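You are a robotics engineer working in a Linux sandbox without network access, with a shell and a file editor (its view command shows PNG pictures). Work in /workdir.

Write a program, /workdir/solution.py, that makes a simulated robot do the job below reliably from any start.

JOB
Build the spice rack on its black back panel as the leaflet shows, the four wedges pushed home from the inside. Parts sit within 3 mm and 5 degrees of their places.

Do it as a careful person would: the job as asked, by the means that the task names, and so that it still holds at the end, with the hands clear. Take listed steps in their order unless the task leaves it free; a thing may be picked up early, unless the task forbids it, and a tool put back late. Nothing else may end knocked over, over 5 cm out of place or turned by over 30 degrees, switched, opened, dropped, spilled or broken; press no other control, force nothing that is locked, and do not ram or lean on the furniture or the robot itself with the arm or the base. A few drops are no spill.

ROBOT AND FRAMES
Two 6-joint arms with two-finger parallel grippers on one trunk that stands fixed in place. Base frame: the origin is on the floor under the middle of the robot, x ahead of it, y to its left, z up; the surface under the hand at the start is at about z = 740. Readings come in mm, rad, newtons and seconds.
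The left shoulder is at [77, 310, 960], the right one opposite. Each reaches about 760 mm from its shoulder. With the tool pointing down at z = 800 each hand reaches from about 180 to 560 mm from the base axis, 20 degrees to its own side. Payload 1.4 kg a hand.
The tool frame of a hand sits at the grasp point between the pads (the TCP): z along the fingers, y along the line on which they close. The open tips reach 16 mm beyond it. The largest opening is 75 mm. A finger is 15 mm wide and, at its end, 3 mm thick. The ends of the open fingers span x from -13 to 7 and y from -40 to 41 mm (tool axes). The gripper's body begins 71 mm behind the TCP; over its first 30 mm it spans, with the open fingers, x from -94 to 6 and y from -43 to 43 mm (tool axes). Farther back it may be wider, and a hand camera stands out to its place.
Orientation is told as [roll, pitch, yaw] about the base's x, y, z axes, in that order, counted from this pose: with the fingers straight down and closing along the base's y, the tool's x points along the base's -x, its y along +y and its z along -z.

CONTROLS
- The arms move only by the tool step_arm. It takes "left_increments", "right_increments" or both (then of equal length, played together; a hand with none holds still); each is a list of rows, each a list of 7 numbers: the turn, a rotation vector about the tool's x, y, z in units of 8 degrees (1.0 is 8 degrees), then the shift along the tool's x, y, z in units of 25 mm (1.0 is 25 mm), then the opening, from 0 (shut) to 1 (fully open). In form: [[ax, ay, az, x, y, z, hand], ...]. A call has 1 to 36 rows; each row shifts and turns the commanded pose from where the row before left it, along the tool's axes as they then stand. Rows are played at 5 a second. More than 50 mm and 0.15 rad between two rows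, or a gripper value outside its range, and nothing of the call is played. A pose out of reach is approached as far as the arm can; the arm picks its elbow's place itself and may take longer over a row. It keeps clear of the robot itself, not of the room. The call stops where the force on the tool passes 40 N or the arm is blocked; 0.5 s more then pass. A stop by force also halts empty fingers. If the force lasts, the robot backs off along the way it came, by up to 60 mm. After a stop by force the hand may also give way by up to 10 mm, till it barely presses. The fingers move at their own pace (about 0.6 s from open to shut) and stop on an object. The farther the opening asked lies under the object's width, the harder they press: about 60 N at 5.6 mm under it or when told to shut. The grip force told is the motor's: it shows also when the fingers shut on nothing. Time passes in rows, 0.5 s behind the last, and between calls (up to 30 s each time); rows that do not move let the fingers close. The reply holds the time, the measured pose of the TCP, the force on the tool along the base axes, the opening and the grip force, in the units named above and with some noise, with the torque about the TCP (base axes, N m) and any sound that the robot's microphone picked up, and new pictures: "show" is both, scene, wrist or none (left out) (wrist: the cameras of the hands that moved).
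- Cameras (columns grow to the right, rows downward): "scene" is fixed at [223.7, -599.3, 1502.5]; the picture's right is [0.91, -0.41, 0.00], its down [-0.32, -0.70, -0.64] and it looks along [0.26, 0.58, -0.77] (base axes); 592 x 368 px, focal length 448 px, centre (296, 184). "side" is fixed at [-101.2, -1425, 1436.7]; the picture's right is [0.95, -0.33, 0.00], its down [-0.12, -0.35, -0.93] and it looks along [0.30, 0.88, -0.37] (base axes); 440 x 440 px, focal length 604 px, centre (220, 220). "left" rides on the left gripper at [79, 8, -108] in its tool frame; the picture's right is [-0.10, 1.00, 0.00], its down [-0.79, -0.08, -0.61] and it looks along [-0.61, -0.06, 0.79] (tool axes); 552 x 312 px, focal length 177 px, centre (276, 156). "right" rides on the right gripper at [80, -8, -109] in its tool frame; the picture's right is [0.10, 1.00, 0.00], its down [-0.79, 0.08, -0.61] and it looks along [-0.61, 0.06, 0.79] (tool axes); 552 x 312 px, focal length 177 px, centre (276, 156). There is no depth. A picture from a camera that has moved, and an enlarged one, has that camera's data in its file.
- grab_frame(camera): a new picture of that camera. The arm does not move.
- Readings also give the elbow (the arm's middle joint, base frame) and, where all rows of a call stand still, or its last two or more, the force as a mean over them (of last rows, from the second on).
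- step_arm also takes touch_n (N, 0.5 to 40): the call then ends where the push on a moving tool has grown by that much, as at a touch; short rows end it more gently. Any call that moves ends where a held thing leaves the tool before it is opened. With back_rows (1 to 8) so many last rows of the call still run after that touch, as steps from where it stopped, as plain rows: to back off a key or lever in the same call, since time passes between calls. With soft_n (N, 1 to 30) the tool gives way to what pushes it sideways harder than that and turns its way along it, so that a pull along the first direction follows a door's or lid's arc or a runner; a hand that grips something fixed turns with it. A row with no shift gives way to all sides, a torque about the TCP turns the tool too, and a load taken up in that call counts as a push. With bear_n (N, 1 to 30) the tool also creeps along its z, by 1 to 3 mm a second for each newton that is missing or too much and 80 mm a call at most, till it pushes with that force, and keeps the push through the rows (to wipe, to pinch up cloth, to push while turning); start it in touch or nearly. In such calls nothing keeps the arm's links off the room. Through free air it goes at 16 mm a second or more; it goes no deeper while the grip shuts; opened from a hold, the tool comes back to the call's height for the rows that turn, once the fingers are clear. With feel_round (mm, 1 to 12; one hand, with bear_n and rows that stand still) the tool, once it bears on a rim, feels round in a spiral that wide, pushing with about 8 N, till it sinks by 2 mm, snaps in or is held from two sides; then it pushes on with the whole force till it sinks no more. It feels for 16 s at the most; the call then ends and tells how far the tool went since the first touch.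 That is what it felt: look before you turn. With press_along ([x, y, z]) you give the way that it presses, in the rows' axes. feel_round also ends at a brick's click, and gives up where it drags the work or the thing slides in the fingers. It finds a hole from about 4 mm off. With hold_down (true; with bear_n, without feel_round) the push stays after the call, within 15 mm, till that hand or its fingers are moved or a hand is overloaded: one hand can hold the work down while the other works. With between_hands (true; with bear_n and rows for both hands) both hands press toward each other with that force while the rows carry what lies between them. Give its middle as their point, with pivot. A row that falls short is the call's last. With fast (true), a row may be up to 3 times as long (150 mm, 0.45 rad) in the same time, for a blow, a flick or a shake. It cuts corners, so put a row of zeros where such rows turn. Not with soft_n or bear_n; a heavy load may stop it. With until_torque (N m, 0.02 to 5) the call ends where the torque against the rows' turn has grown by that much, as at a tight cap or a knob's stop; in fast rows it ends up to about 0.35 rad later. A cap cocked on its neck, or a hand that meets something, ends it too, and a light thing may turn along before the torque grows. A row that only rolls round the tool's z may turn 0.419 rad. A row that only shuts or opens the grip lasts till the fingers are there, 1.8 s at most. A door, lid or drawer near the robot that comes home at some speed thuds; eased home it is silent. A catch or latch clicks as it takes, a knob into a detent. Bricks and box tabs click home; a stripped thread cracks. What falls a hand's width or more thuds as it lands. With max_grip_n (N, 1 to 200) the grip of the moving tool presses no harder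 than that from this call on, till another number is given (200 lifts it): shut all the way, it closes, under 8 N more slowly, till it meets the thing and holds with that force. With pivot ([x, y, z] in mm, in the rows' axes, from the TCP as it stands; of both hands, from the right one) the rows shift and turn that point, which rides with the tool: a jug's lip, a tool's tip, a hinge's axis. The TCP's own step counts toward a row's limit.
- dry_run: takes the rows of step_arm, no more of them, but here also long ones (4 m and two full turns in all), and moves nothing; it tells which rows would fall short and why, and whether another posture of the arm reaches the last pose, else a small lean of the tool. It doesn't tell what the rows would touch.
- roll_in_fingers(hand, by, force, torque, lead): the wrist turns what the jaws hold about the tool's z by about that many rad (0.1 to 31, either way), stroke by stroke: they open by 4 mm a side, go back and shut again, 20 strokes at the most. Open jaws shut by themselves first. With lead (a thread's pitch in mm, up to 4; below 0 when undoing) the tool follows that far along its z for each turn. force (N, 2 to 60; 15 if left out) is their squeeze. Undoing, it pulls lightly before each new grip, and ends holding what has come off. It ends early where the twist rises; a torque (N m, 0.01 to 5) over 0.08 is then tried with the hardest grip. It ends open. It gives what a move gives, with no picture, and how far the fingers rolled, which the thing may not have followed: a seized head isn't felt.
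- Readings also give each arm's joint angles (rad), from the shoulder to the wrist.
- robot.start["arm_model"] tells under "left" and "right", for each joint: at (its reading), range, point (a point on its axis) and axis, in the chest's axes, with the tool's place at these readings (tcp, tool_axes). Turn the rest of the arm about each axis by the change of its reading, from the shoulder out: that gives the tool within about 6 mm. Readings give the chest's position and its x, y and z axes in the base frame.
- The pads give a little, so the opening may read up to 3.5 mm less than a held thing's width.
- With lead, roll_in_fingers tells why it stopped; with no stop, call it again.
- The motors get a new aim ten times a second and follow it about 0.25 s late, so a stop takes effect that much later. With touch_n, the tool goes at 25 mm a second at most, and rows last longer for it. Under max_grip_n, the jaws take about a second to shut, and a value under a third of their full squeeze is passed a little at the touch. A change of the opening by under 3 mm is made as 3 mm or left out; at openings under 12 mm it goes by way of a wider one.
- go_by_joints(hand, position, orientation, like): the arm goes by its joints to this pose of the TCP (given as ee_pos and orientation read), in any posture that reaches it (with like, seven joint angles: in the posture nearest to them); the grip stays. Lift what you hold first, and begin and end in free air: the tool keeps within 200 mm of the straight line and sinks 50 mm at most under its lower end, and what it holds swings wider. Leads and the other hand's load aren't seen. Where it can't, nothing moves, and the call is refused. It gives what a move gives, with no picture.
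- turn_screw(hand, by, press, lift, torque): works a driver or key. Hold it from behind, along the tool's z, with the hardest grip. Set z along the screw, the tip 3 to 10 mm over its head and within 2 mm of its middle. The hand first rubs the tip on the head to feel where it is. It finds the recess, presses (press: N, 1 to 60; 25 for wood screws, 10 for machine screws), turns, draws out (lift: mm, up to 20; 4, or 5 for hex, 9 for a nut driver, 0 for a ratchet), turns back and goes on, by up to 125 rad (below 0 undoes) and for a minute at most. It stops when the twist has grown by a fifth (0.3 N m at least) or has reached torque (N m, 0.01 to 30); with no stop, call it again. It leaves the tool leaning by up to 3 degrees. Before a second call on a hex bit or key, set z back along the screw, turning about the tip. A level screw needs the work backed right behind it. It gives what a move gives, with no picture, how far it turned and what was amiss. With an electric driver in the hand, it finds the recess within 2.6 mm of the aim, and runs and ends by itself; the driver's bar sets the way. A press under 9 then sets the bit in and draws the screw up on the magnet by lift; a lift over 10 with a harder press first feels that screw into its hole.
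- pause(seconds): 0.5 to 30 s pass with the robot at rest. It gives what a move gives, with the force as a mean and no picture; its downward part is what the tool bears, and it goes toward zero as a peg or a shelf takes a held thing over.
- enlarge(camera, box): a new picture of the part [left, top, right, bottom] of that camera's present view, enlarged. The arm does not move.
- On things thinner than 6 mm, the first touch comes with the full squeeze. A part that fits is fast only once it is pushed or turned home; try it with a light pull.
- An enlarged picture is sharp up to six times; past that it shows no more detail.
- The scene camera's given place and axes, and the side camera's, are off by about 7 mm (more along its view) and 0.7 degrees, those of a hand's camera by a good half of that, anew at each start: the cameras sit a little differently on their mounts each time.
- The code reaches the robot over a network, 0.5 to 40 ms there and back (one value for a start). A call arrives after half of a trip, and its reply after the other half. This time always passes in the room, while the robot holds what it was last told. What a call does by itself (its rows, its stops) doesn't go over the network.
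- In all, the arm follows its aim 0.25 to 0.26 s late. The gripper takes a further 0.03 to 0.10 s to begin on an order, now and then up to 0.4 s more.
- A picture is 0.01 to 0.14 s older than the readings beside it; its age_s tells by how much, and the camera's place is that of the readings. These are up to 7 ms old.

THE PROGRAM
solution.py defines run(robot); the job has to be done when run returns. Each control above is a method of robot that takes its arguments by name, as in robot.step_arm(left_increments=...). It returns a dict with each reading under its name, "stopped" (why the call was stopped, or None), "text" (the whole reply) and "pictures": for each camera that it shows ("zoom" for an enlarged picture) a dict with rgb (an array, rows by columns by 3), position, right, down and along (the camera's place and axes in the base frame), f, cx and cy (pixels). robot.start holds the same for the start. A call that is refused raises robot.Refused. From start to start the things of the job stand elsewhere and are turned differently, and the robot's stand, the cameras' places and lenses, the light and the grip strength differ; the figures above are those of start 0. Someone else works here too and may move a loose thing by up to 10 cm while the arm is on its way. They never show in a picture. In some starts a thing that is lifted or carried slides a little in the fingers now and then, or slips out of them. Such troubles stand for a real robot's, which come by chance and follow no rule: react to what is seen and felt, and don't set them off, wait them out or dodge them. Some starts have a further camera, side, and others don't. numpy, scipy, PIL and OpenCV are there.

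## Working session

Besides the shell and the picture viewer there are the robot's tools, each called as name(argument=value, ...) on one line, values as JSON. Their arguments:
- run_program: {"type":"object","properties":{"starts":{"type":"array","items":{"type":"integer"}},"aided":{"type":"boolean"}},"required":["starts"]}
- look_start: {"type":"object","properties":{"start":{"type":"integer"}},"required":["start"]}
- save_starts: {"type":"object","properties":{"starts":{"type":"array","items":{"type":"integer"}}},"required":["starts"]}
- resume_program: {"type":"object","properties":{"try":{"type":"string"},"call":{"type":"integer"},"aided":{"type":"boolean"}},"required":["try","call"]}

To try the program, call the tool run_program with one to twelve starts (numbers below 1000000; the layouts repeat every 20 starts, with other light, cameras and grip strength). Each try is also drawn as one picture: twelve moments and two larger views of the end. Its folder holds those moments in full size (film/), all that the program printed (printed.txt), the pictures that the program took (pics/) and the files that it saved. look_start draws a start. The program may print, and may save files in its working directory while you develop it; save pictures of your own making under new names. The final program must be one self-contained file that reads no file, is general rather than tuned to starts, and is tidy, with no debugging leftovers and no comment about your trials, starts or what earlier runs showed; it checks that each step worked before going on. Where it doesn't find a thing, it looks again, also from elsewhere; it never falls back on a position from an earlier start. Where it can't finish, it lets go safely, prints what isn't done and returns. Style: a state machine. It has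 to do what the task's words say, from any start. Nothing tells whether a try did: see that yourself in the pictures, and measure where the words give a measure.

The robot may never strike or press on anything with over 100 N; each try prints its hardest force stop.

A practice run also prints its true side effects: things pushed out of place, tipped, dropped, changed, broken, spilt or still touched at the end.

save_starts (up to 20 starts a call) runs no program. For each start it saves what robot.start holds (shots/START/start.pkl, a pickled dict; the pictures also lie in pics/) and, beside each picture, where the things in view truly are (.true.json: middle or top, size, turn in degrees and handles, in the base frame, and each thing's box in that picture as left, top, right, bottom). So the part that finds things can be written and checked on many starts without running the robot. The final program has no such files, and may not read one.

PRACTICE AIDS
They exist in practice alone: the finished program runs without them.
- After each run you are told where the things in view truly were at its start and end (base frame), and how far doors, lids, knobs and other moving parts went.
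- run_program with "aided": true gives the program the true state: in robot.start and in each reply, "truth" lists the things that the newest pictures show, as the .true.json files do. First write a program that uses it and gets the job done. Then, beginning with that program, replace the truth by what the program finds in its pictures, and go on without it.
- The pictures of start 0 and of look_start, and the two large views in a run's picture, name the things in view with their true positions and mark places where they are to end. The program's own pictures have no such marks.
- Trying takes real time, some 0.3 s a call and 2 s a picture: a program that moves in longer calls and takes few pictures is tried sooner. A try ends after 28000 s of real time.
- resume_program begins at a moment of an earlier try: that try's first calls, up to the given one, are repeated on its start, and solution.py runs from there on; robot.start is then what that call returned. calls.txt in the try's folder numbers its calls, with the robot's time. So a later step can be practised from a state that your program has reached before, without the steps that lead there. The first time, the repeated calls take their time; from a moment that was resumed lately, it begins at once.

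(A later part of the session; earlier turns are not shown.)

```bash
cd /workdir; cat src/g_job.py
```

```text
# ---------------------------------------------------------------- the joints of the rack

# The leading edge's offset from its place, the part's tilt, and the force to push with.
Stroke = collections.namedtuple("Stroke", "offset tilt force", defaults=[(0, 0, 0), (0, 0, 0)])

# A run-up to a pose just short of a touch, which is aimed by eye to within the slack; the pushes that follow;
# and for each end of the leading edge how near its place these have to bring it.
Stage = collections.namedtuple("Stage", "run_up aim slack pushes depths")


def straight_in(aim, way, slack, pushes, depths):
    return Stage(aim._replace(offset=np.subtract(aim.offset, 12 * np.array(way))), aim, slack, pushes, depths)


def home(force, ends):
    return Stage(None, None, None, [Stroke((0, 0, 0), force=force)], [1.5] * ends)


def swaying(stroke, force):
    return [stroke._replace(force=np.add(stroke.force, way * np.array(force))) for way in (1, -1, 0)]


class Fitting:
    """How a part is worked into its place, in the axes of that place. A leading edge of the part goes in first,
    with the part tilted; a push to the side then finds the wall of the hole, and the part is straightened.
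    The whole can be mirrored. A part that slides in over a bed first feels the bed's height."""

    def __init__(self, entry, way, sway, ends, mirrors, stages, bed=None):
        self.entry, self.way, self.sway, self.ends = shift(*entry), np.array(way), sway, np.array(ends, float)
        self.mirrors, self.stages, self.bed = [np.array(m) for m in mirrors], stages, bed

    def pose(self, mirror, stroke):
        """The part's pose relative to its place."""
        R = (rot("x", stroke.tilt[0]) @ rot("y", stroke.tilt[1]) @ rot("z", stroke.tilt[2]))[:3, :3] * np.outer(mirror, mirror)
        lead = self.ends[0] * mirror
        return pose(lead + stroke.offset * mirror, R) @ shift(*-lead)

    def misses(self, mirror, wanted, actual):
        """For each end of the leading edge, the way from where it is to where it should be."""
        return apply(wanted, self.ends * mirror) - apply(actual, self.ends * mirror)

    def stage_at(self, mirror, actual):
        """The number of the first stage that a part at this pose has not passed."""
        misses = self.misses(mirror, np.eye(4), actual)
        astray = np.abs(misses[:, self.way == 0]).max(1) > 4
        passed = [(np.isinf(s.depths) | (misses @ self.way < s.depths) & ~astray).all() for s in self.stages]
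        return (passed + [False]).index(False)

    def play(self, scale=1.0):
        """Covariance of a part that is in its place, but perhaps not quite home."""
        return spread(0.2 + 2 * np.abs(self.way), [0.3, 0.8, 0.2]) * scale ** 2

    def drag(self):
        """Covariance of the rack's slide when the part is pushed or pulled, which it only does from the side."""
        return on_bench(8, 3) * np.hypot(*self.way[:2])


DOWNWARD, OUTWARD = (0, 0, -1), (1, 0, 0)


def halving_joint(half_span, entry):
    return Fitting((0, 0, entry), DOWNWARD, (2, 0, 0), [(half_span, 0, -30), (-half_span, 0, -30)], [(1, 1, 1)], [
        straight_in(Stroke((0, 0, 63)), DOWNWARD, (0.6, 0.6, 1.3), [Stroke((0, 0, 53))], (56.5, 56.5)),
        straight_in(Stroke((0, 0, 33)), DOWNWARD, (0.6, 1.0, 1.3), [Stroke((0, 0, 24))], (27.5, 27.5)),
        home((0, 0, -4), 2)])


FITTINGS = {
    SIDE: Fitting((0, 0, 38), DOWNWARD, (0, 1.5, 0), [(-60, 6, -49), (69, 6, -49)], [(1, 1, 1), (1, -1, 1)], [
        straight_in(Stroke((0, -1.6, 14), (-11, 0, 0)), DOWNWARD, (0.5, 0.6, 1.2), [
            Stroke((0, -1.6, 9.6), (-11, 0, 0)),
            Stroke((0, 0, 9), (-11, 0, 0), (0, 1.8, 0)),
            Stroke((0, 0, 5.5), (-5, 0, 0), (0, 1.2, 0))], (8.3, 8.3)),
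        home((0, 0, -4), 2)]),
    SHELF: halving_joint(SIDE_X, 104),
    DIVIDER: halving_joint(45, 84),
    RAIL: Fitting((0, 0, 50), DOWNWARD, (2.2, 0, 0), [(106, 0, -4.5), (-106, 0, -4.5)], [(1, 1, 1), (-1, 1, 1)], [
        straight_in(Stroke((1.8, 0, 29), (0, 9, 0)), DOWNWARD, [(0.7, 1.0, 1.2), (2, 2, 4)], [
            Stroke((1.8, 0, 23.7), (0, 9, 0)),
            Stroke((0, 0, 23), (0, 9, 0), (-1.8, 0, 0)),
            Stroke((0, 0, 21.5), (0, 4.5, 0), (-0.8, 0, 0))], (24.5, np.inf)),
        Stage(Stroke((0, 0, 21.5), (0, 4.5, 0)), Stroke((0, 0, 21.5), (0, 2.3, 0)), [(2, 2, 2), (0.6, 1.3, 1.5)],
              swaying(Stroke((0, 0, 22.5), (0, 0.2, 0)), (2.2, 0, 0)) + [Stroke((0, 0, 22.5), (0, -0.9, 0))], (25.5, 24.3)),
        home((0, 0, -4), 2)]),
    WEDGE: Fitting((-42, 0, 26), OUTWARD, (0, 1.5, 0), [(23, 4.5, -11)], [(1, 1, 1), (1, -1, 1)], [
        straight_in(Stroke((-34, -2, 1.4), (0, 3, -12)), OUTWARD, (2, 0.8, 0.55), [
            Stroke((-28, -2, 1.4), (0, 3, -12)),
            Stroke((-27.5, 0, 1.4), (0, 3, -12), (0.4, 1.3, 0)),
            Stroke((-24, 0, 1), (0, 2, -4), (0.8, 0.8, 0)),
            Stroke((-17, 0, 0.6), (0, 1, 0), (1, 0, 0))], [24.5]),
        home((2.5, 0, 0), 1)], bed=Stroke((-40, -2, 0), (0, 5, -12))),
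}


class Slot:
    """A place on the back panel, the ways round that a part may sit in it, and the part that sits there."""

    def __init__(self, board, place, turns=(0,)):
        self.board, self.places = board, [place @ rot("z", turn) for turn in turns]
        self.part, self.place, self.pressings = None, None, 0

    def is_home(self):
        if self.part is None:
            return False
        misses = FITTINGS[self.board].misses(1, self.place, self.part.local)
        return np.linalg.norm(misses, axis=1).max() < 1.8


def leaflet_order():
    return ([Slot(SIDE, shift(x, 0, 43.5) @ rot("z", 90)) for x in (-SIDE_X, SIDE_X)]
            + [Slot(SHELF, shift(0, y, 36), (0, 180)) for y in SHELF_Y]
            + [Slot(DIVIDER, shift(0, np.mean(SHELF_Y), 36), (90, -90))]
            + [Slot(RAIL, shift(0, y, 70.5), (0, 180)) for y in RAIL_Y]
            + [Slot(WEDGE, rot("z", turn) @ shift(SIDE_X + 1, way * y, 86)) for turn, way in ((0, 1), (180, -1)) for y in RAIL_Y])


class Errand:
    """One move of one part with one grasp: into a slot, given the place in it; to a pose on the bench;
    or to a pose in the air, where the other hand takes it with one of the grasps that are left to it."""

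    def __init__(self, cost, hands, costs, part, target, slot=None):
        self.choice = np.unravel_index(costs.argmin(), costs.shape)
        self.cost, self.hand, self.grasp = cost, hands[self.choice[0]], GRASPS[part.board][self.choice[1]]
        self.part, self.target, self.slot = part, target, slot
        self.fitting, self.mirror, self.trim = FITTINGS.get(part.board), None, np.eye(4)
        self.stage, self.jams, self.grasps_left = None, 0, None

    def is_deep_in(self):
        return self.stage is not None and self.stage >= len(self.fitting.stages) - 1


# ---------------------------------------------------------------- choosing what to do

class Planner:
    """Knows which part sits where, and chooses the next errand."""

    def __init__(self, work):
        self.work, self.hands, self.slots = work, work.hands, leaflet_order()
        self.stopovers, self.bad_spots = collections.Counter(), []
        self.distrust = {board: np.zeros((2, len(choices))) for board, choices in GRASPS.items()}

    @property
    def back(self):
        return self.work.back

    def mounted(self):
        return [slot.part for slot in self.slots if slot.part]

    def loose(self, *boards):
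        return [t for t in self.work.standing(*self.mounted()) if t.board in boards]

    def open_slots(self):
        """The slots that the leaflet's present step has still to fill."""
        empty = [slot for slot in self.slots if not slot.part]
        return [slot for slot in empty if slot.board is empty[0].board]

    def forget(self, part):
        self.work.remove(part)
        for slot in self.slots:
            slot.part = None if slot.part is part else slot.part

    def adopt_mounted(self):
        """Counts a part that was found anew as mounted if it sticks in an open slot."""
        for slot in self.open_slots():
            for part, place in itertools.product(self.loose(slot.board), slot.places):
                off = inv(self.back.world @ place) @ part.world
                if not slot.part and FITTINGS[slot.board].stage_at(1, off) > 0 and np.all(np.array(gap(off, np.eye(4))) < (30, 15)):
                    part.attach(self.back)
                    slot.part, slot.place = part, place

    def building_site(self):
        """Where the back panel should lie so that both hands reach every joint: the farther aside, the nearer."""
        def best_x(y):
            return 416 - abs(y) / 2

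        T = self.back.world
        square = 90 * np.sign(yaw_of(T))
        fixed = self.work.obstacles(self.back, *self.loose(RAIL, WEDGE))
        if -45 < T[0, 3] - best_x(T[1, 3]) < 15 and abs(yaw_of(T) - square) < 10 and fixed.room_for(BACK, T) > 6:
            return T
        sites = [shift(best_x(y), y, T[2, 3]) @ rot("z", square) for y in range(-120, 121, 4)]
        return max(sites, key=lambda S: min(fixed.room_for(BACK, S), 40) - 0.05 * abs(S[1, 3]))

    def way_to(self, site):
        """Poses for the back panel on its way to the site, turning early or late as the holders allow."""
        T, fixed = self.back.world, self.work.obstacles(self.back, *self.loose(RAIL, WEDGE))
        steps, turn = np.linspace(0, 1, 13), wrap(yaw_of(site) - yaw_of(T))
        ways = [[shift(*(T[:3, 3] + s * (site - T)[:3, 3])) @ rot("z", yaw_of(T) + turn * s ** power) for s in steps]
                for power in (1, 0.5, 2)]
        return max(ways, key=lambda way: sum(min(fixed.room_for(BACK, S), 10) for S in way))

    def rack_before(self, board, site):
        """The rack as it will stand at the site when the turn of this kind of part has come."""
        earlier = itertools.takewhile(lambda slot: slot.board is not board, self.slots)
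        return [Node(site, None, BACK)] + [Node(site @ s.places[0], None, s.board) for s in earlier]

    def placing_costs(self, slots, site, obstacles):
        """For each way of filling one of the slots: the slot, the place, and the costs for each hand and grasp.
        A wedge can be steered into its hole only while the hand's camera is on the side of its tip."""
        board = slots[0].board
        fine_work = np.array([np.inf if board is WEDGE and (g.tool[0, 0] < 0.5 or g.cost >= MAKESHIFT) else g.cost
                              for g in GRASPS[board]])
        return [(slot, place, access(self.hands, board, site @ place, obstacles, fine_work, site @ place @ FITTINGS[board].entry))
                for slot in slots for place in slot.places]

    def taking_costs(self, part, obstacles):
        """The cost of taking the part with each hand and grasp; more where the fingers come low over doubtful ground."""
        doubtful = Obstacles([], self.work.doubtful).around(part.world, part.board.size[0] / 2 + 80)
        risks = [3 * (doubtful.clearance(part.world @ grasp.approach, grasp.opening) < 0) for grasp in GRASPS[part.board]]
        return access(self.hands, part.board, part.world, obstacles, self.distrust[part.board] + risks)

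    def spots_for(self, part, keep_free=()):
        """Where a part can be put down: on the bench, or on the back panel while no shelf is on it."""
        spots = self.work.bench.spots(part.board, self.work.standing(part) + list(keep_free))
        if part.board is SIDE:
            obstacles = self.work.obstacles(part)
            poses = [self.back.world @ shift(x, 0, 55) @ rot("z", yaw) for x in (-20, 0, 20) for yaw in range(0, 360, 15)]
            spots += [(T, 0.5) for T in poses if obstacles.room_for(SIDE, T) > 25]
        return [(T, drawback + 6 * sum(np.all(np.array(gap(T, bad)) < (70, 50)) for bad in self.bad_spots)) for T, drawback in spots]

    def stopover_errand(self, part, taking, site, later, keep_free=(), last=True):
        """The move of a part to a spot from which it can be mounted among the later obstacles, or None.
        If this need not be its last stopover, any spot will do where a hand that can mount it reaches it well."""
        placing = self.mounting_costs(part.board, site, last)
        return self.errand_to(self.spots_for(part, keep_free), np.eye(4), part, taking, placing, later)

    def mounting_costs(self, board, site, exact):
        """The cost of mounting such a board with each hand and grasp; or else, with each hand after a change of grasp."""
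        slots = [slot for slot in self.slots if slot.board is board and not slot.part]
        rack = Obstacles(self.rack_before(board, site) + self.mounted())
        placing = np.min([costs for _, _, costs in self.placing_costs(slots, site, rack)], axis=0)
        plain = [grasp.cost if grasp.cost < MAKESHIFT else np.inf for grasp in GRASPS[board]]
        return placing if exact else placing.min(1, keepdims=True) + plain

    def errand_to(self, spots, release, part, taking, placing, later):
        cost, costs, T = stopover(self.hands, part.board, spots, release, taking, placing, self.work.obstacles(part), later)
        return None if T is None else Errand(cost + 2 + 4 * self.stopovers[part], self.hands, costs, part, T)

    def righting_errand(self, part, taking, site):
        """The move that sets a fallen part right, or else lays it on a face from which it can be set right; or None."""
        board, later = part.board, self.work.obstacles(part)
        spots = self.spots_for(part, [Node(T, None, BACK) for T in self.way_to(site)])
        for_righting = np.tile(np.min([from_above(board, T) for T in RIGHTED[board]], axis=0), (2, 1))

        def letting_go(attitude, placing):
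            settled, released = board.set_on(-board.size[2] / 2, flattened(attitude)), board.set_on(2.5 - board.size[2] / 2, attitude)
            return self.errand_to([(T @ settled, drawback) for T, drawback in spots], inv(settled) @ released, part, taking, placing, later)

        for attitudes, placing in ((RIGHTED[board], self.mounting_costs(board, site, False)), (ON_A_FACE[board], for_righting)):
            errands = [letting_go(attitude, placing) for attitude in attitudes]
            if any(errands):
                return min(filter(None, errands), key=lambda errand: errand.cost)
        return None

    def passing_errand(self, part, taking, site):
        """The move that holds a fallen shelf or divider up by one half, leaning toward the other hand; or None."""
        board, errands = part.board, []
        placing = np.minimum(self.mounting_costs(board, site, True), self.mounting_costs(board, site, False) + 6)

        def allowed(hand, half, makeshift):
            return np.array([[0 if h is hand and half * g.along > 20 and (g.cost >= MAKESHIFT) == makeshift else np.inf
                              for g in GRASPS[board]] for h in self.hands])

        for hand, half, turn in itertools.product(self.hands, (-1, 1), (0, 180)):
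            spots = [(shift(x, y, 940) @ rot("z", heading) @ rot("x", 45 * hand.side) @ rot("z", turn), abs(heading) / 30)
< truncated lines 268-414 >
... = plan.tidying_errand(site)
        if self.errand:
            return self.pick_up
        if self.drawings < self.MOST_DRAWINGS:
            self.errand = plan.clearing_errand(site)
            if self.errand:
                return self.pick_up
            self.errand = None if site is self.back.world else plan.drawing_errand(site)
            if self.errand:
                return self.draw_back_near
            self.drawings = self.MOST_DRAWINGS
        self.errand = plan.building_errand()
        return self.pick_up

    # -- moving parts about

    def draw_back_near(self):
        """Pinches the back panel between a slot and its edge and slides it to the building site."""
        back, site, hand, grasp = self.back, self.errand.target, self.errand.hand, self.errand.grasp
        self.drawings += 1
        self.work.make_way_for(hand)
        self.work.close_on(hand, back, grasp)
        asked = back.world
        for _ in range(7):
            distance, angle = gap(back.world, site)
            if distance < 8 and angle < 3:
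                break
            T = self.plan.way_to(site)[int(np.ceil(12 * min(1, 45 / distance, 9 / (angle + 0.01))))]
            lead = to_vector(inv(back.world) @ asked)
            asked = T @ from_vector(np.r_[lead[:3].clip(-20, 20), lead[3:].clip(-0.1, 0.1)])
            hand.glide(asked @ grasp.tool, speed=50)
            back.local = levelled(hand.pose @ inv(grasp.tool), site[2, 3])
            self.belief.put(back, on_bench(5, 3))
            if self.work.look([hand], [back])[back] != SEEN:
                break
        hand.glide(hand.pose)
        self.work.open_and_leave(hand)
        self.belief.widen(back, on_bench(2, 1.5))
        if self.work.look([hand], [back], slips={back: on_bench(10, 6)})[back] != SEEN:
            raise Lost(back)
        return self.choose

    def pick_up(self):
        errand = self.errand
        self.work.take(errand.hand, errand.part, errand.grasp)
        self.work.carry(errand.hand, LIFT @ errand.part.world, speed=50)
        return self.delivery()

    def delivery(self):
        """The state that takes the held part to where its errand ends."""
        errand = self.errand
        return self.line_up if errand.slot else self.put_down if errand.grasps_left is None else self.pass_on

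    def pass_on(self):
        """Holds a fallen part up, half upright, for the other hand to take as it has to be held."""
        errand = self.errand
        self.plan.stopovers[errand.part] += 1
        self.work.bring(errand.hand, errand.target)
        onward = self.plan.onward_errand(errand)
        self.work.close_on(onward.hand, errand.part, onward.grasp)
        self.errand = onward
        self.work.take_over(onward.hand, errand.part)
        return self.delivery()

    def put_down(self):
        self.plan.stopovers[self.errand.part] += 1
        self.work.put_down(self.errand.hand, self.errand.target)
        return self.choose

    # -- working a part into its place

    def place(self):
        return self.back.world @ self.errand.target @ self.errand.trim

    def rack(self):
        return [self.back] + self.plan.mounted()

    def pose_for(self, stroke):
        return self.place() @ self.errand.fitting.pose(self.errand.mirror, stroke)

    def misses(self, stroke):
        errand = self.errand
        return errand.fitting.misses(errand.mirror, errand.fitting.pose(errand.mirror, stroke), inv(self.place()) @ errand.part.world)

    def look_at_joint(self, play):
        """Looks at the held part and the rack, and again more widely if they do not show where they were.
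        Returns the stage that the part has got to."""
        errand = self.errand
        for doubt in (on_bench(1.5 * play, 0.6 * play), on_bench(14, 5)):
            self.belief.widen(self.back, doubt)
            verdicts = self.work.look_at_held(errand.hand, self.rack(), errand.fitting.ends, play)
            if verdicts[errand.part] == SEEN and list(verdicts.values()).count(MISSING) <= len(self.rack()) / 4:
                break
        if verdicts.pop(errand.part) != SEEN:
            raise Setback(f"a {NAMES[errand.part.board]} cannot be made out in the fingers")
        if SEEN not in verdicts.values():
            raise Lost(self.back)
        return errand.fitting.stage_at(errand.mirror, inv(self.place()) @ errand.part.world)

    def easiest_mirror(self):
        """The way of tilting the part that leaves the arm most room; after a jam, the other way if there is room."""
        errand, obstacles = self.errand, self.work.obstacles()
        hand, fitting = errand.hand, errand.fitting

        def ease(mirror):
            tool = self.place() @ fitting.pose(mirror, fitting.stages[0].pushes[0]) @ inv(errand.part.local)
            room = min(hand.postures([tool])[1][0], 0.3) + min(obstacles.clearance(tool, hand.width), 3) / 10
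            return room - 0.2 * (mirror is errand.mirror and errand.jams % 2 == 0)
        return max(fitting.mirrors, key=ease)

    def line_up(self):
        """Brings the part before its place, and the other hand to where it can watch."""
        errand = self.errand
        hand, fitting, entry = errand.hand, errand.fitting, self.place() @ errand.fitting.entry
        errand.mirror, errand.stage = self.easiest_mirror(), None
        self.work.bring(hand, entry)
        if not fitting.bed:
            poses = [self.pose_for(fitting.stages[0].aim), entry, self.place()]
            tools = np.array(poses) @ inv(errand.part.local)
            self.work.eyes = self.work.watch(hand, [*tools, tools[-1] @ HOVER], apply(poses[0], fitting.ends), entry[:3, 1])
        self.look_at_joint(1.5)
        errand.stage = 0
        return self.feel_bed if fitting.bed else self.insert

    def feel_bed(self):
        """Sets the part's leading edge on the bed that it is to slide over, and notes the height that it shows there."""
        errand = self.errand
        self.work.touch_down(errand.hand, self.pose_for(errand.fitting.bed))
        self.look_at_joint(0.5)
        errand.trim = errand.trim @ shift(z=-self.misses(errand.fitting.bed)[0, 2])
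        return self.insert

    def home_in(self, stage):
        """Runs the held part up to a pose, again and again, until it is felt and seen to end in line.
        The joints stick in small moves, but a run from the same way ends in the same place."""
        hand = self.errand.hand
        for attempt in range(10):
            self.work.carry(hand, *[self.pose_for(stage.run_up)] * 2, self.pose_for(stage.aim), speed=30)
            slack = np.array(stage.slack) * (1 + attempt / 8)
            if (np.abs(self.misses(stage.aim)) < slack).all():
                self.look_at_joint(0.2)
                if (np.abs(self.misses(stage.aim)) < 1.2 * slack).all():
                    break
            if hand.is_bearing():
                break
            hand.allow_for_lag(0.7 if attempt < 3 else 0.4)

    def push(self, strokes):
        """Plays the strokes, and returns the stage that the part has got to."""
        errand, axes = self.errand, self.place()[:3, :3]
        for stroke in strokes:
            T = self.pose_for(stroke)
            push = (axes @ (stroke.force * errand.mirror), apply(T, errand.fitting.ends.mean(0) * errand.mirror))
            self.work.carry(errand.hand, T, T, speed=35, pushes=[push] * 2)
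        self.belief.widen(self.back, errand.fitting.drag())
        return self.look_at_joint(0.7)

    def insert(self):
        """Takes the part through one stage of its way in."""
        errand, fitting = self.errand, self.errand.fitting
        stage = fitting.stages[errand.stage]
        if stage.aim:
            self.home_in(stage)
        reached = self.push(stage.pushes)
        if reached <= errand.stage:
            last = stage.pushes[-1]
            reached = self.push(swaying(last._replace(force=np.multiply(last.force, 1.5)), fitting.sway))
        jammed, errand.stage = reached <= errand.stage, reached
        if reached == len(fitting.stages):
            return self.release
        return self.back_off if jammed else self.insert

    def draw_out(self):
        """Draws the part straight back until it is felt and, if it can be made out, seen to be clear of the rack."""
        errand, way = self.errand, self.errand.fitting.way
        for _ in range(6):
            left = -errand.fitting.entry[:3, 3] @ way - (self.misses(Stroke((0, 0, 0))) @ way).min()
            if left < 3:
                return
            now = inv(self.place()) @ errand.part.world
            self.work.carry(errand.hand, *[self.place() @ shift(*-min(left, 25) * way) @ now] * 2, speed=40)
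            self.belief.widen(self.back, errand.fitting.drag())
            with contextlib.suppress(Setback):
                self.look_at_joint(0.7)
            errand.hand.allow_for_lag(0.5)
        raise Setback(f"a {NAMES[errand.part.board]} does not come back out")

    def back_off(self):
        """After a jam: tries the stage again, the first one from afar. A part that is nearly home is let go, to be
        gripped afresh: a wedge at once, as one that is held askew binds and only shoves the rack along."""
        errand = self.errand
        errand.jams += 1
        if errand.is_deep_in():
            return self.release if errand.jams >= 3 or errand.part.board is WEDGE else self.insert
        if errand.jams >= self.MOST_JAMS:
            raise Setback(f"a {NAMES[errand.part.board]} does not go in")
        if errand.stage > 0:
            return self.insert
        self.draw_out()
        return self.line_up

    def check_seats(self, slots, points):
        """Looks how the slots' parts sit. Those that are home count as exactly there."""
        for slot in slots:
            self.belief.put(slot.part, FITTINGS[slot.board].play())
        slips = {slot.part: FITTINGS[slot.board].play(3) for slot in slots}
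        verdicts = self.work.look(self.work.eyes, self.rack(), self.work.close_ups(self.back, points), slips)
        for slot in slots:
            if slot.is_home():
                slot.part.local = slot.place
                self.belief.put(slot.part, SEATED)
        return verdicts

    def release(self):
        """Lets the part go and looks whether it sits in its place."""
        errand = self.errand
        hand, part, slot, way = errand.hand, errand.part, errand.slot, errand.fitting.way
        short = shift(*-way * max(0, (self.misses(Stroke((0, 0, 0))) @ way).mean()))
        self.work.carry(hand, self.place() @ short)
        slot.part, slot.place = part, errand.target
        self.work.let_go(hand, slot.place @ short, self.back, SEATED)
        self.belief.widen(self.back, on_bench(3, 1.5) + errand.fitting.drag())
        if self.check_seats([slot], apply(slot.place, errand.fitting.ends))[part] == MISSING:
            raise Lost(part)
        return self.choose

    def take_hold_again(self):
        """Grips a mounted part that is not quite home."""
        errand = self.errand
        self.work.take(errand.hand, errand.part, errand.grasp)
        errand.slot.part, errand.mirror, errand.stage = None, errand.fitting.mirrors[0], len(errand.fitting.stages) - 1
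        errand.stage = min(self.look_at_joint(1.0), errand.stage)
        return self.insert if errand.stage else self.back_off

    # -- checking, recovering and ending

    def inspect(self):
        """Looks at the whole rack, with each hand from its own end, and goes by the mean of both looks."""
        work, slots, looks = self.work, self.plan.slots, []
        self.inspections += 1
        for hand in self.hands:
            work.make_way_for(hand)
            end = SIDE_X * np.sign(hand.side * self.back.world[1, 0])
            points = np.array([(end, y, 80) for y in RAIL_Y])
            work.eyes = work.watch(work.other(hand), [work.other(hand).pose], apply(self.back.world, points), self.back.world[:3, 1])
            self.belief.widen(self.back, on_bench(2, 1))
            verdicts = self.check_seats(slots, points)
            looks.append([(verdicts[slot.part], slot.part.local) for slot in slots])
        for slot, (one, first), (other, second) in zip(slots, *looks):
            if one == other == MISSING and slot.board is WEDGE:
                raise Lost(slot.part)
            slot.part.local = between(first, second, [0.5])[0]
        return None if all(slot.is_home() for slot in slots) or self.inspections >= 3 else self.choose

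    def recover(self):
        """Frees the hands, an empty one first, and then has the bench looked over."""
        for hand in sorted(self.hands, key=lambda hand: hand.held is not None):
            if hand.held and hand.is_holding():
                if self.errand.is_deep_in():
                    return self.leave_in_place
                self.riddances += 1
                if self.riddances <= self.MOST_RIDDANCES:
                    return self.set_aside
                hand.lower_until_touch()
            if hand.held:
                part, hand.held = hand.held, None
                self.plan.forget(part)
            if hand.grasp:
                self.work.open_and_leave(hand)
        self.riddances = 0
        return self.survey

    def leave_in_place(self):
        """Lets go of a part that may be fast in the rack. It counts as mounted, but not as home."""
        errand, fitting = self.errand, self.errand.fitting
        errand.slot.part, errand.slot.place = errand.part, errand.target
        self.work.let_go(errand.hand, errand.target @ shift(*-3 * fitting.way), self.back, fitting.play(2))
        return self.recover

    def set_aside(self):
        """Takes the held part out of the rack and puts it down where it can be taken afresh."""
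        errand = self.errand
        if errand.stage is not None:
            self.draw_out()
            errand.stage = None
        self.work.make_way_for(errand.hand)
        self.errand = self.plan.riddance_errand(errand)
        if self.errand is None:
            self.errand, errand.jams = errand, 0
            return self.delivery()
        self.put_down()
        return self.recover

    def finish(self):
        """Lets go of what is still held, on whatever is below it, clears the hands away and tells what is not done."""
        for hand in self.hands:
            with contextlib.suppress(*self.troubles):
                if hand.held:
                    hand.lower_until_touch()
            with contextlib.suppress(*self.troubles):
                hand.held = None
                if hand.grasp:
                    self.work.open_and_leave(hand)
        for hand in self.hands * 2:
            with contextlib.suppress(*self.troubles):
                self.work.park(hand)
        undone = collections.Counter(NAMES[slot.board] for slot in self.plan.slots if not slot.is_home())
        print("Not done: " + ", ".join(f"{n} x {name}" for name, n in undone.items()) if undone else "The spice rack is built.")
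```

```bash
cd /workdir; sed -n 262,420p src/g_job.py; cat devrun.py
```

```text
        def allowed(hand, half, makeshift):
            return np.array([[0 if h is hand and half * g.along > 20 and (g.cost >= MAKESHIFT) == makeshift else np.inf
                              for g in GRASPS[board]] for h in self.hands])

        for hand, half, turn in itertools.product(self.hands, (-1, 1), (0, 180)):
            spots = [(shift(x, y, 940) @ rot("z", heading) @ rot("x", 45 * hand.side) @ rot("z", turn), abs(heading) / 30)
                     for x in (340, 400, 460) for y in (-50, 0, 50) for heading in (-40, -20, 0, 20, 40)]
            left = allowed(self.work.other(hand), -half, False)
            errand = self.errand_to(spots, np.eye(4), part, taking + allowed(hand, half, True), placing + left, self.work.obstacles(part))
            if errand:
                errand.grasps_left = left
                errands.append(errand)
        return min(errands, key=lambda errand: errand.cost, default=None)

    def tidying_errand(self, site):
        """The next move for a part that has fallen over, or None. A shelf or the divider waits for its turn."""
        for part in self.loose(RAIL, WEDGE, self.open_slots()[0].board):
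            if not is_upright(part) and self.stopovers[part] < 4:
                plan = self.righting_errand if part.board in RIGHTED else self.passing_errand
                errand = plan(part, self.taking_costs(part, self.work.obstacles(part)), site)
                if errand:
                    return errand
        return None

    def clearing_errand(self, site):
        """The move of a rail or wedge that is in the back panel's way, or that the rack would put out of reach."""
        way = self.way_to(site)
        for part in self.loose(RAIL, WEDGE):
            neighbours = [t for t in self.work.standing(part, self.back) if t.board in FIXTURES + (part.board,)]
            later = Obstacles(neighbours + self.rack_before(part.board, site), self.work.clutter)
            in_the_way = min(Obstacles([part]).room_for(BACK, T) for T in way) < 10 and site is not self.back.world
            if self.stopovers[part] < 2 and (in_the_way or self.taking_costs(part, later).min() > 7):
                errand = self.stopover_errand(part, self.taking_costs(part, self.work.obstacles(part)), site, later,
                                              [Node(T, None, BACK) for T in way])
                if errand:
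                    return errand
        return None

    def drawing_errand(self, site):
        obstacles, costs = self.work.obstacles(self.back), self.distrust[BACK]
        for T in self.way_to(site)[::6]:
            costs = access(self.hands, BACK, T, obstacles, costs, T)
        return Errand(costs.min(), self.hands, costs, self.back, site) if np.isfinite(costs.min()) else None

    def onward_errand(self, errand):
        """The other hand's move with the part that this errand holds up."""
        part = errand.part
        return self.building_errand({part: self.taking_costs(part, self.work.obstacles(part)) + errand.grasps_left})

    def building_errand(self, taking=None):
        """The easiest move that brings the leaflet's present step forward, with any loose part or with those
        for which the costs of taking are given."""
        slots, site = self.open_slots(), self.back.world
        ways = self.placing_costs(slots, site, self.work.obstacles())
        taking = taking or {part: self.taking_costs(part, self.work.obstacles(part)) for part in self.loose(slots[0].board)}
        errands = [Errand((taking[part] + placing).min(), self.hands, taking[part] + placing, part, place, slot)
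                   for part in taking for slot, place, placing in ways]
        for last, part in itertools.product((True, False), sorted(taking, key=lambda p: taking[p].min())):
            least = taking[part].min() + min(costs.min() for _, _, costs in ways) + (4 if last else 20)
            if least < min(e.cost for e in errands):
                errands += filter(None, [self.stopover_errand(part, taking[part], site, self.work.obstacles(part), last=last)])
        best = min(errands, key=lambda e: e.cost, default=None)
        if best is None or not np.isfinite(best.cost):
            raise Setback(f"no {NAMES[slots[0].board]} is in sight and in reach")
        return best

    def pressing_errand(self):
        """The grasp on a mounted part that is not quite home, or None."""
        for slot in self.slots:
            if slot.part and not slot.is_home() and slot.pressings < 4:
                slot.pressings += 1
                costs = self.placing_costs([slot], self.back.world, self.work.obstacles(slot.part))
                costs = next(c for _, place, c in costs if place is slot.place)
                if np.isfinite(costs.min()):
                    return Errand(costs.min(), self.hands, costs, slot.part, slot.place, slot)
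        return None

    def riddance_errand(self, errand):
        """The move that gets the part of a failed errand out of the hand, or None."""
        taking = np.full_like(self.distrust[errand.part.board], np.inf)
        taking[errand.choice] = 0
        upright = self.stopover_errand(errand.part, taking, self.back.world, self.work.obstacles(), last=False)
        return upright or (self.righting_errand(errand.part, taking, self.back.world) if errand.part.board in RIGHTED else None)


# ---------------------------------------------------------------- the job

class Job:
    """The state machine. Each state does one step and returns the next state."""

    MOST_STEPS, MOST_SETBACKS, MOST_JAMS, MOST_DRAWINGS, MOST_RIDDANCES = 320, 14, 6, 3, 2

    def __init__(self, robot):
        self.work = Workplace(robot)
        self.plan, self.hands, self.belief = Planner(self.work), self.work.hands, self.work.belief
        self.troubles = (Setback, robot.Refused, np.linalg.LinAlgError)
        self.errand, self.surveys, self.drawings, self.riddances, self.inspections = None, 0, 0, 0, 0

    def run(self):
        state, setbacks = self.prepare, 0
        for _ in range(self.MOST_STEPS):
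            try:
                state = state()
            except self.troubles as trouble:
                print("Setback:", trouble)
                self.note(trouble)
                setbacks += 1
                state = self.recover if setbacks <= self.MOST_SETBACKS else None
            if state is None:
                break
        self.finish()

    @property
    def back(self):
        return self.work.back

    def note(self, trouble):
        """Makes the plan shun the grasp and the spot that were in use, and forget a part that has gone."""
        errand = self.errand
        if errand:
            self.plan.distrust[errand.part.board][errand.choice] += 2
            self.plan.bad_spots += [errand.target] if errand.hand.held and not errand.slot else []
        if isinstance(trouble, Lost) and trouble.part in self.work.standing(self.back):
            self.plan.forget(trouble.part)

    # -- finding things and choosing

    def prepare(self):
        """Finds how each camera sits on its hand, against another background if the fingers do not stand out."""
        for hand in self.hands:
            for heading in (-30, 30, 0):
                if self.work.find_mount(hand):
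                    break
                self.work.travel(hand, shift(330, hand.side * 250, 960) @ rot("z", heading) @ DOWN)
        return self.survey

    def survey(self):
        self.surveys, self.errand = self.surveys + 1, None
        missing = Survey.go_round(self.work, self.surveys - 1).run()
        if BACK in missing or missing and self.surveys == 1:
            raise Setback(f"a {NAMES[missing[0]]} cannot be found")
        self.plan.adopt_mounted()
        return self.choose

    def choose(self):
        plan = self.plan
        self.errand = plan.pressing_errand()
        if self.errand:
            return self.take_hold_again
        if not plan.open_slots():
            return self.inspect
        site = plan.building_site() if self.drawings < self.MOST_DRAWINGS else self.back.world
        self.errand = plan.tidying_errand(site)
        if self.errand:
            return self.pick_up
        if self.drawings < self.MOST_DRAWINGS:
            self.errand = plan.clearing_errand(site)
            if self.errand:
                return self.pick_up
import sys,os,re,pickle,json,time
sys.path.insert(0,'/workdir')
from dev import *
import dev
M=load('abcdefg')
def start_no(): return int(re.search(r'start(\d+)',os.getcwd()).group(1))
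LIMIT=[2200,55];T0=time.time()
class Budget(BaseException): pass
class Counted:
    def __init__(s,robot,n=0): s._r=robot;s.n=n;s.start=robot.start;s.Refused=robot.Refused;s.last=robot.start
    def __getattr__(s,k):
        if k.startswith('__'): raise AttributeError(k)
        f=getattr(s._r,k)
        def g(**a):
            if s.n>LIMIT[0] or time.time()-T0>LIMIT[1]*60: print('END BUDGET');raise Budget()
            r=f(**a);s.n+=1;s.last=r
            for line in r.get('text','').split('\n'):
                if re.search('reach|short|sound|thud|click|left the|slip|stopped',line): print(' TEXT c%d'%s.n,line[:200].replace('out of reach, approached as far as the arm can',''))
            return r
        return g
BOARDS={k:v for k,v in M.__dict__.items() if isinstance(v,M.Board)}
def pickler(f,robot):
    class P(pickle.Pickler):
        def persistent_id(s,o):
            if o is robot and o is not None: return 'robot'
            if isinstance(o,M.Board): return next(k for k,v in BOARDS.items() if v is o)
    return P(f)
def restore(f,robot=None):
    class U(pickle.Unpickler):
        def persistent_load(s,k): return robot if k=='robot' else BOARDS[k]
    return U(f).load()
def fmt(T):
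    from scipy.spatial.transform import Rotation
    return '(%.1f %.1f %.1f | %.1f %.1f %.1f)'%(*T[:3,3],*Rotation.from_matrix(T[:3,:3]).as_euler('xyz',degrees=True))
def name(t): return next((k for k,v in BOARDS.items() if v is t.board),'?').lower()
LOOKS=[0];QUIET=[False];NOTE=['']
def hook(robot):
    ab=M.Belief.absorb;st=M.Fit.step;un=M.Fit.undo;stu=M.Workplace.study;enl=M.Hand.enlarged;PICS=[];FITS=[];LAST=[None]
    def step(s,views,*a,**k):
        s.views=views
        if s not in FITS and QUIET[0] is not True: FITS.append(s)
        return st(s,views,*a,**k)
    def absorb(s,fit): LAST[0]=(fit,fit.drift().reshape(-1,6));ab(s,fit)
    def enlarged(h,box): p=enl(h,box);PICS.append(p);return p
    def study(W,shots,targets,close_ups=(),slips=None,turns=()):
        if QUIET[0] is True: FITS.clear();return stu(W,shots,targets,close_ups,slips,turns)
        import io
        PICS.clear();FITS.clear();LAST[0]=None;buf=io.BytesIO();pickler(buf,robot).dump((W,shots,targets,slips,[c() for c in close_ups]))
        seen=stu(W,shots,targets,close_ups,slips,turns);LOOKS[0]+=1
        fit,d=LAST[0] or (FITS[-1],np.zeros((len(FITS[-1].nodes),6)))
        main=[t for t in (slips or targets[:1]) if t.board is not BACK or len(targets)==1][:1] or targets[:1];f=fit.found.get(main[0],0) if seen[main[0]]==SEEN else -(seen[main[0]]==HIDDEN)
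        big=' '.join('%s %.1f/%.1f'%(name(n) if n.board else 'f',np.linalg.norm(x[:3]),np.degrees(np.linalg.norm(x[3:]))) for n,x in zip(fit.nodes,d) if np.linalg.norm(x[:3])>2.5 or np.linalg.norm(x[3:])>.025)
        rival=' rival%+.0f'%(FITS[1].score-FITS[0].score) if len(FITS)>1 and len(FITS[1].targets)==len(FITS[0].targets) and FITS[1].score-FITS[0].score>8 else ''
        drop=' '.join('-'+name(t) for t in targets if t not in fit.targets or LAST[0] is None)
        NOTE[0]=' L%d(%.2f%s%s%s)'%(LOOKS[0],f,rival,' '+big if big else '',' '+drop if drop else '')
        if not QUIET[0]: print(NOTE[0],end='')
        os.makedirs('L',exist_ok=True)
        if 0<=f<.7 or rival or big: pickle.dump((buf.getvalue(),list(PICS)),open(f'L/{LOOKS[0]}.pkl','wb'))
        ims=[draw(M,v,fit.things,fit.targets) for v in fit.views];grid(ims,2 if len(ims)>1 else 1,f'L/{LOOKS[0]}.jpg')
        return seen
    M.Belief.absorb=absorb;M.Fit.step=step;M.Workplace.study=study;M.Hand.enlarged=enlarged
def seed_truth(W,s,mm=3,deg=2):
    rng=np.random.default_rng(s)
    for n in truth_nodes(M,start_truth(s)):
        W.add(n.board,n.local@M.shift(*rng.normal(0,mm,2))@M.rot('z',rng.normal(0,deg)*(n.board in(M.WEDGE,M.RAIL,M.BACK))),M.on_bench(mm*1.5,deg*1.5))
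globals().update({k:v for k,v in M.__dict__.items() if not k.startswith('__')})
def seed_fixtures(W,s):
    for t in list(W.things):
        if t.board in(SIDE,SHELF,DIVIDER): W.add_holder(t)
    xh=[t for t in W.things if t.board is SIDE][0].world[0,3]
    lf=[t for t in start_truth(s) if t['name']=='leaflet']
    c,yaw=(lf[0]['centre'],lf[0]['yaw']) if lf else ((xh+284,-20),-93)
    W.add(LEAFLET,shift(c[0],c[1],740)@rot('z',yaw)@shift(y=-97)@rot('x',-27)@shift(z=148.5))
    for h in W.hands: h.overhead=EXTRACTOR+np.mean([p.world[:3,3] for p in W.all(PLATE)],axis=0)
    b=W.bench;b.bare=(b.cells[...,0]>xh-265)&(b.cells[...,0]<xh+200)&(b.cells[...,1]>-440)&(b.cells[...,1]<390)
STATES=('survey','recover','choose','draw_back_near','pick_up','put_down','line_up','feel_bed','insert','back_off','release','take_hold_again','inspect','set_aside','leave_in_place','finish','pass_on')
def gname(e): 
    g=e.grasp;T=g.tool;return '%s %s u%.0f turn%.0f tilt%.0f'%(e.hand.name,name(e.part),(T@[1,0,16,1])[0],yaw_of(T@DOWN),-np.degrees(np.arcsin(T[2,0])))+(' slew%d'%g.slew if g.slew else '')
def trace(robot):
    def wrap_(n):
        f=getattr(Job,n)
        def g(self):
            t=time.time();c=robot.n
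            if n!='choose': print(('\n ' if n not in('line_up','put_down','feel_bed') else ' ')+n+('%d'%self.errand.stage if n=='insert' else '')+f' c{c}',end='')
            QUIET[0]=n=='survey'
            try: r=f(self)
            finally:
                QUIET[0]=False
                if n=='survey': print(' %.0fs'%(time.time()-t),compare(self.work,start_no()) if self.surveys==1 else ' '.join('%s(%.0f %.0f %.0f|%.0f)'%(name(p),*p.world[:3,3],yaw_of(p.world)) for p in self.work.all(*KIT) if p.parent is None),end='')
            e=self.errand
            if n=='choose': print(f'\nchoose {time.time()-t:.0f}s',*((gname(e),'cost %.1f'%e.cost,'from (%.0f %.0f|%.0f)'%(*e.part.world[:2,3],yaw_of(e.part.world)),'SLOT' if e.slot else 'to','(%.0f %.0f|%.0f)'%(*e.target[:2,3],yaw_of(e.target))) if e else ()),end='')
            if n=='line_up': print(' eyes',len(self.work.eyes),'mirror',e.mirror.min(),end='')
            if n=='feel_bed': print(' trim %.1f'%e.trim[2,3],end='')
            return r
        g.__name__=n;setattr(Job,n,g)
    for n in STATES: wrap_(n)
    pu=Job.push;ho=Job.home_in;car=Workplace.carry;la=Job.look_at_joint;td=Workplace.touch_down;ih=Slot.is_home;cs=Job.check_seats;CUR=[None];N=[0]
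    def where(J):
        e=J.errand;m=e.mirror;p=apply(inv(J.place())@e.part.world,e.fitting.ends*m)-e.fitting.ends*m
        return '['+'|'.join('%.1f %.1f %.1f'%tuple(x*m) for x in p)+']'
    def push(J,strokes):
        print(' push',end='');CUR[0]=J
        try: r=pu(J,strokes)
        finally: CUR[0]=None
        print(where(J)+' Fz%.0f ->%d'%(J.errand.hand.force[2],r),end='');return r
    def home_in(J,stage):
        N[0]=0;QUIET[0]=2
        try: ho(J,stage)
        finally: QUIET[0]=False
        print(' home*%d'%N[0]+NOTE[0]+where(J)+' Fz%.0f'%J.errand.hand.force[2],end='')
    def carry(W,h,*a,**k):
        car(W,h,*a,**k);N[0]+=1
        if CUR[0]=='td': print(' td(%.1f %.0fN)'%(h.pose[2,3]-(a[-1]@inv(h.held.local))[2,3],h.force[2]),end='')
        elif CUR[0]: print(where(CUR[0]),end='')
    def touch_down(W,*a):
        CUR[0]='td'
        try: td(W,*a)
        finally: CUR[0]=None
    def check_seats(J,slots,points):
        look=Workplace.look;offs=[]
        def lk(W,*a,**k):
            r=look(W,*a,**k);offs.extend('%.1f'%np.linalg.norm(FITTINGS[s.board].misses(1,s.place,s.part.local),axis=1).max()+{SEEN:'',HIDDEN:'?',MISSING:'!'}[r[s.part]] for s in slots);return r
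        Workplace.look=lk
        try: return cs(J,slots,points)
        finally: Workplace.look=look;print(' off',*offs,end='')
    Job.push=push;Job.home_in=home_in;Workplace.carry=carry;Workplace.touch_down=touch_down;Job.check_seats=check_seats
def compare(W,s):
    out=[]
    for t in truth_nodes(M,start_truth(s)):
        c=[x for x in W.things if x.board is t.board];x=min(c,key=lambda x:np.linalg.norm((x.world-t.world)[:3,3]),default=None)
        if x is None: out.append(name(t)+' NONE');continue
        a=wrap(yaw_of(x.world)-yaw_of(t.world));a=wrap(2*a)/2 if t.board in(RAIL,SHELF,DIVIDER) else a
        out.append('%s %.1f/%.1f'%(name(t)[:2],np.linalg.norm((x.world-t.world)[:3,3]),a))
    return ' '.join(out)
def whole(robot,tweak=None):
    out=sys.stdout;sys.stdout=log=open('log.txt','w',buffering=1);t=time.time()
    try:
        robot=Counted(robot);hook(robot);trace(robot);J=Job(robot)
        if tweak: tweak(J)
        J.run();print('END c%d'%robot.n,len(J.plan.mounted()),'mounted; real %.0f min cpu %.0f s'%((time.time()-t)/60,time.process_time()))
    except Budget: pass
    finally:
        sys.stdout=out;log.close()
        L=open('log.txt').read();print('back_offs',L.count('back_off'),'again',L.count('take_hold_again'),'|',' | '.join(x[:90] for x in re.findall('(?:Setback|END|Not done).*',L))[-700:])
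```

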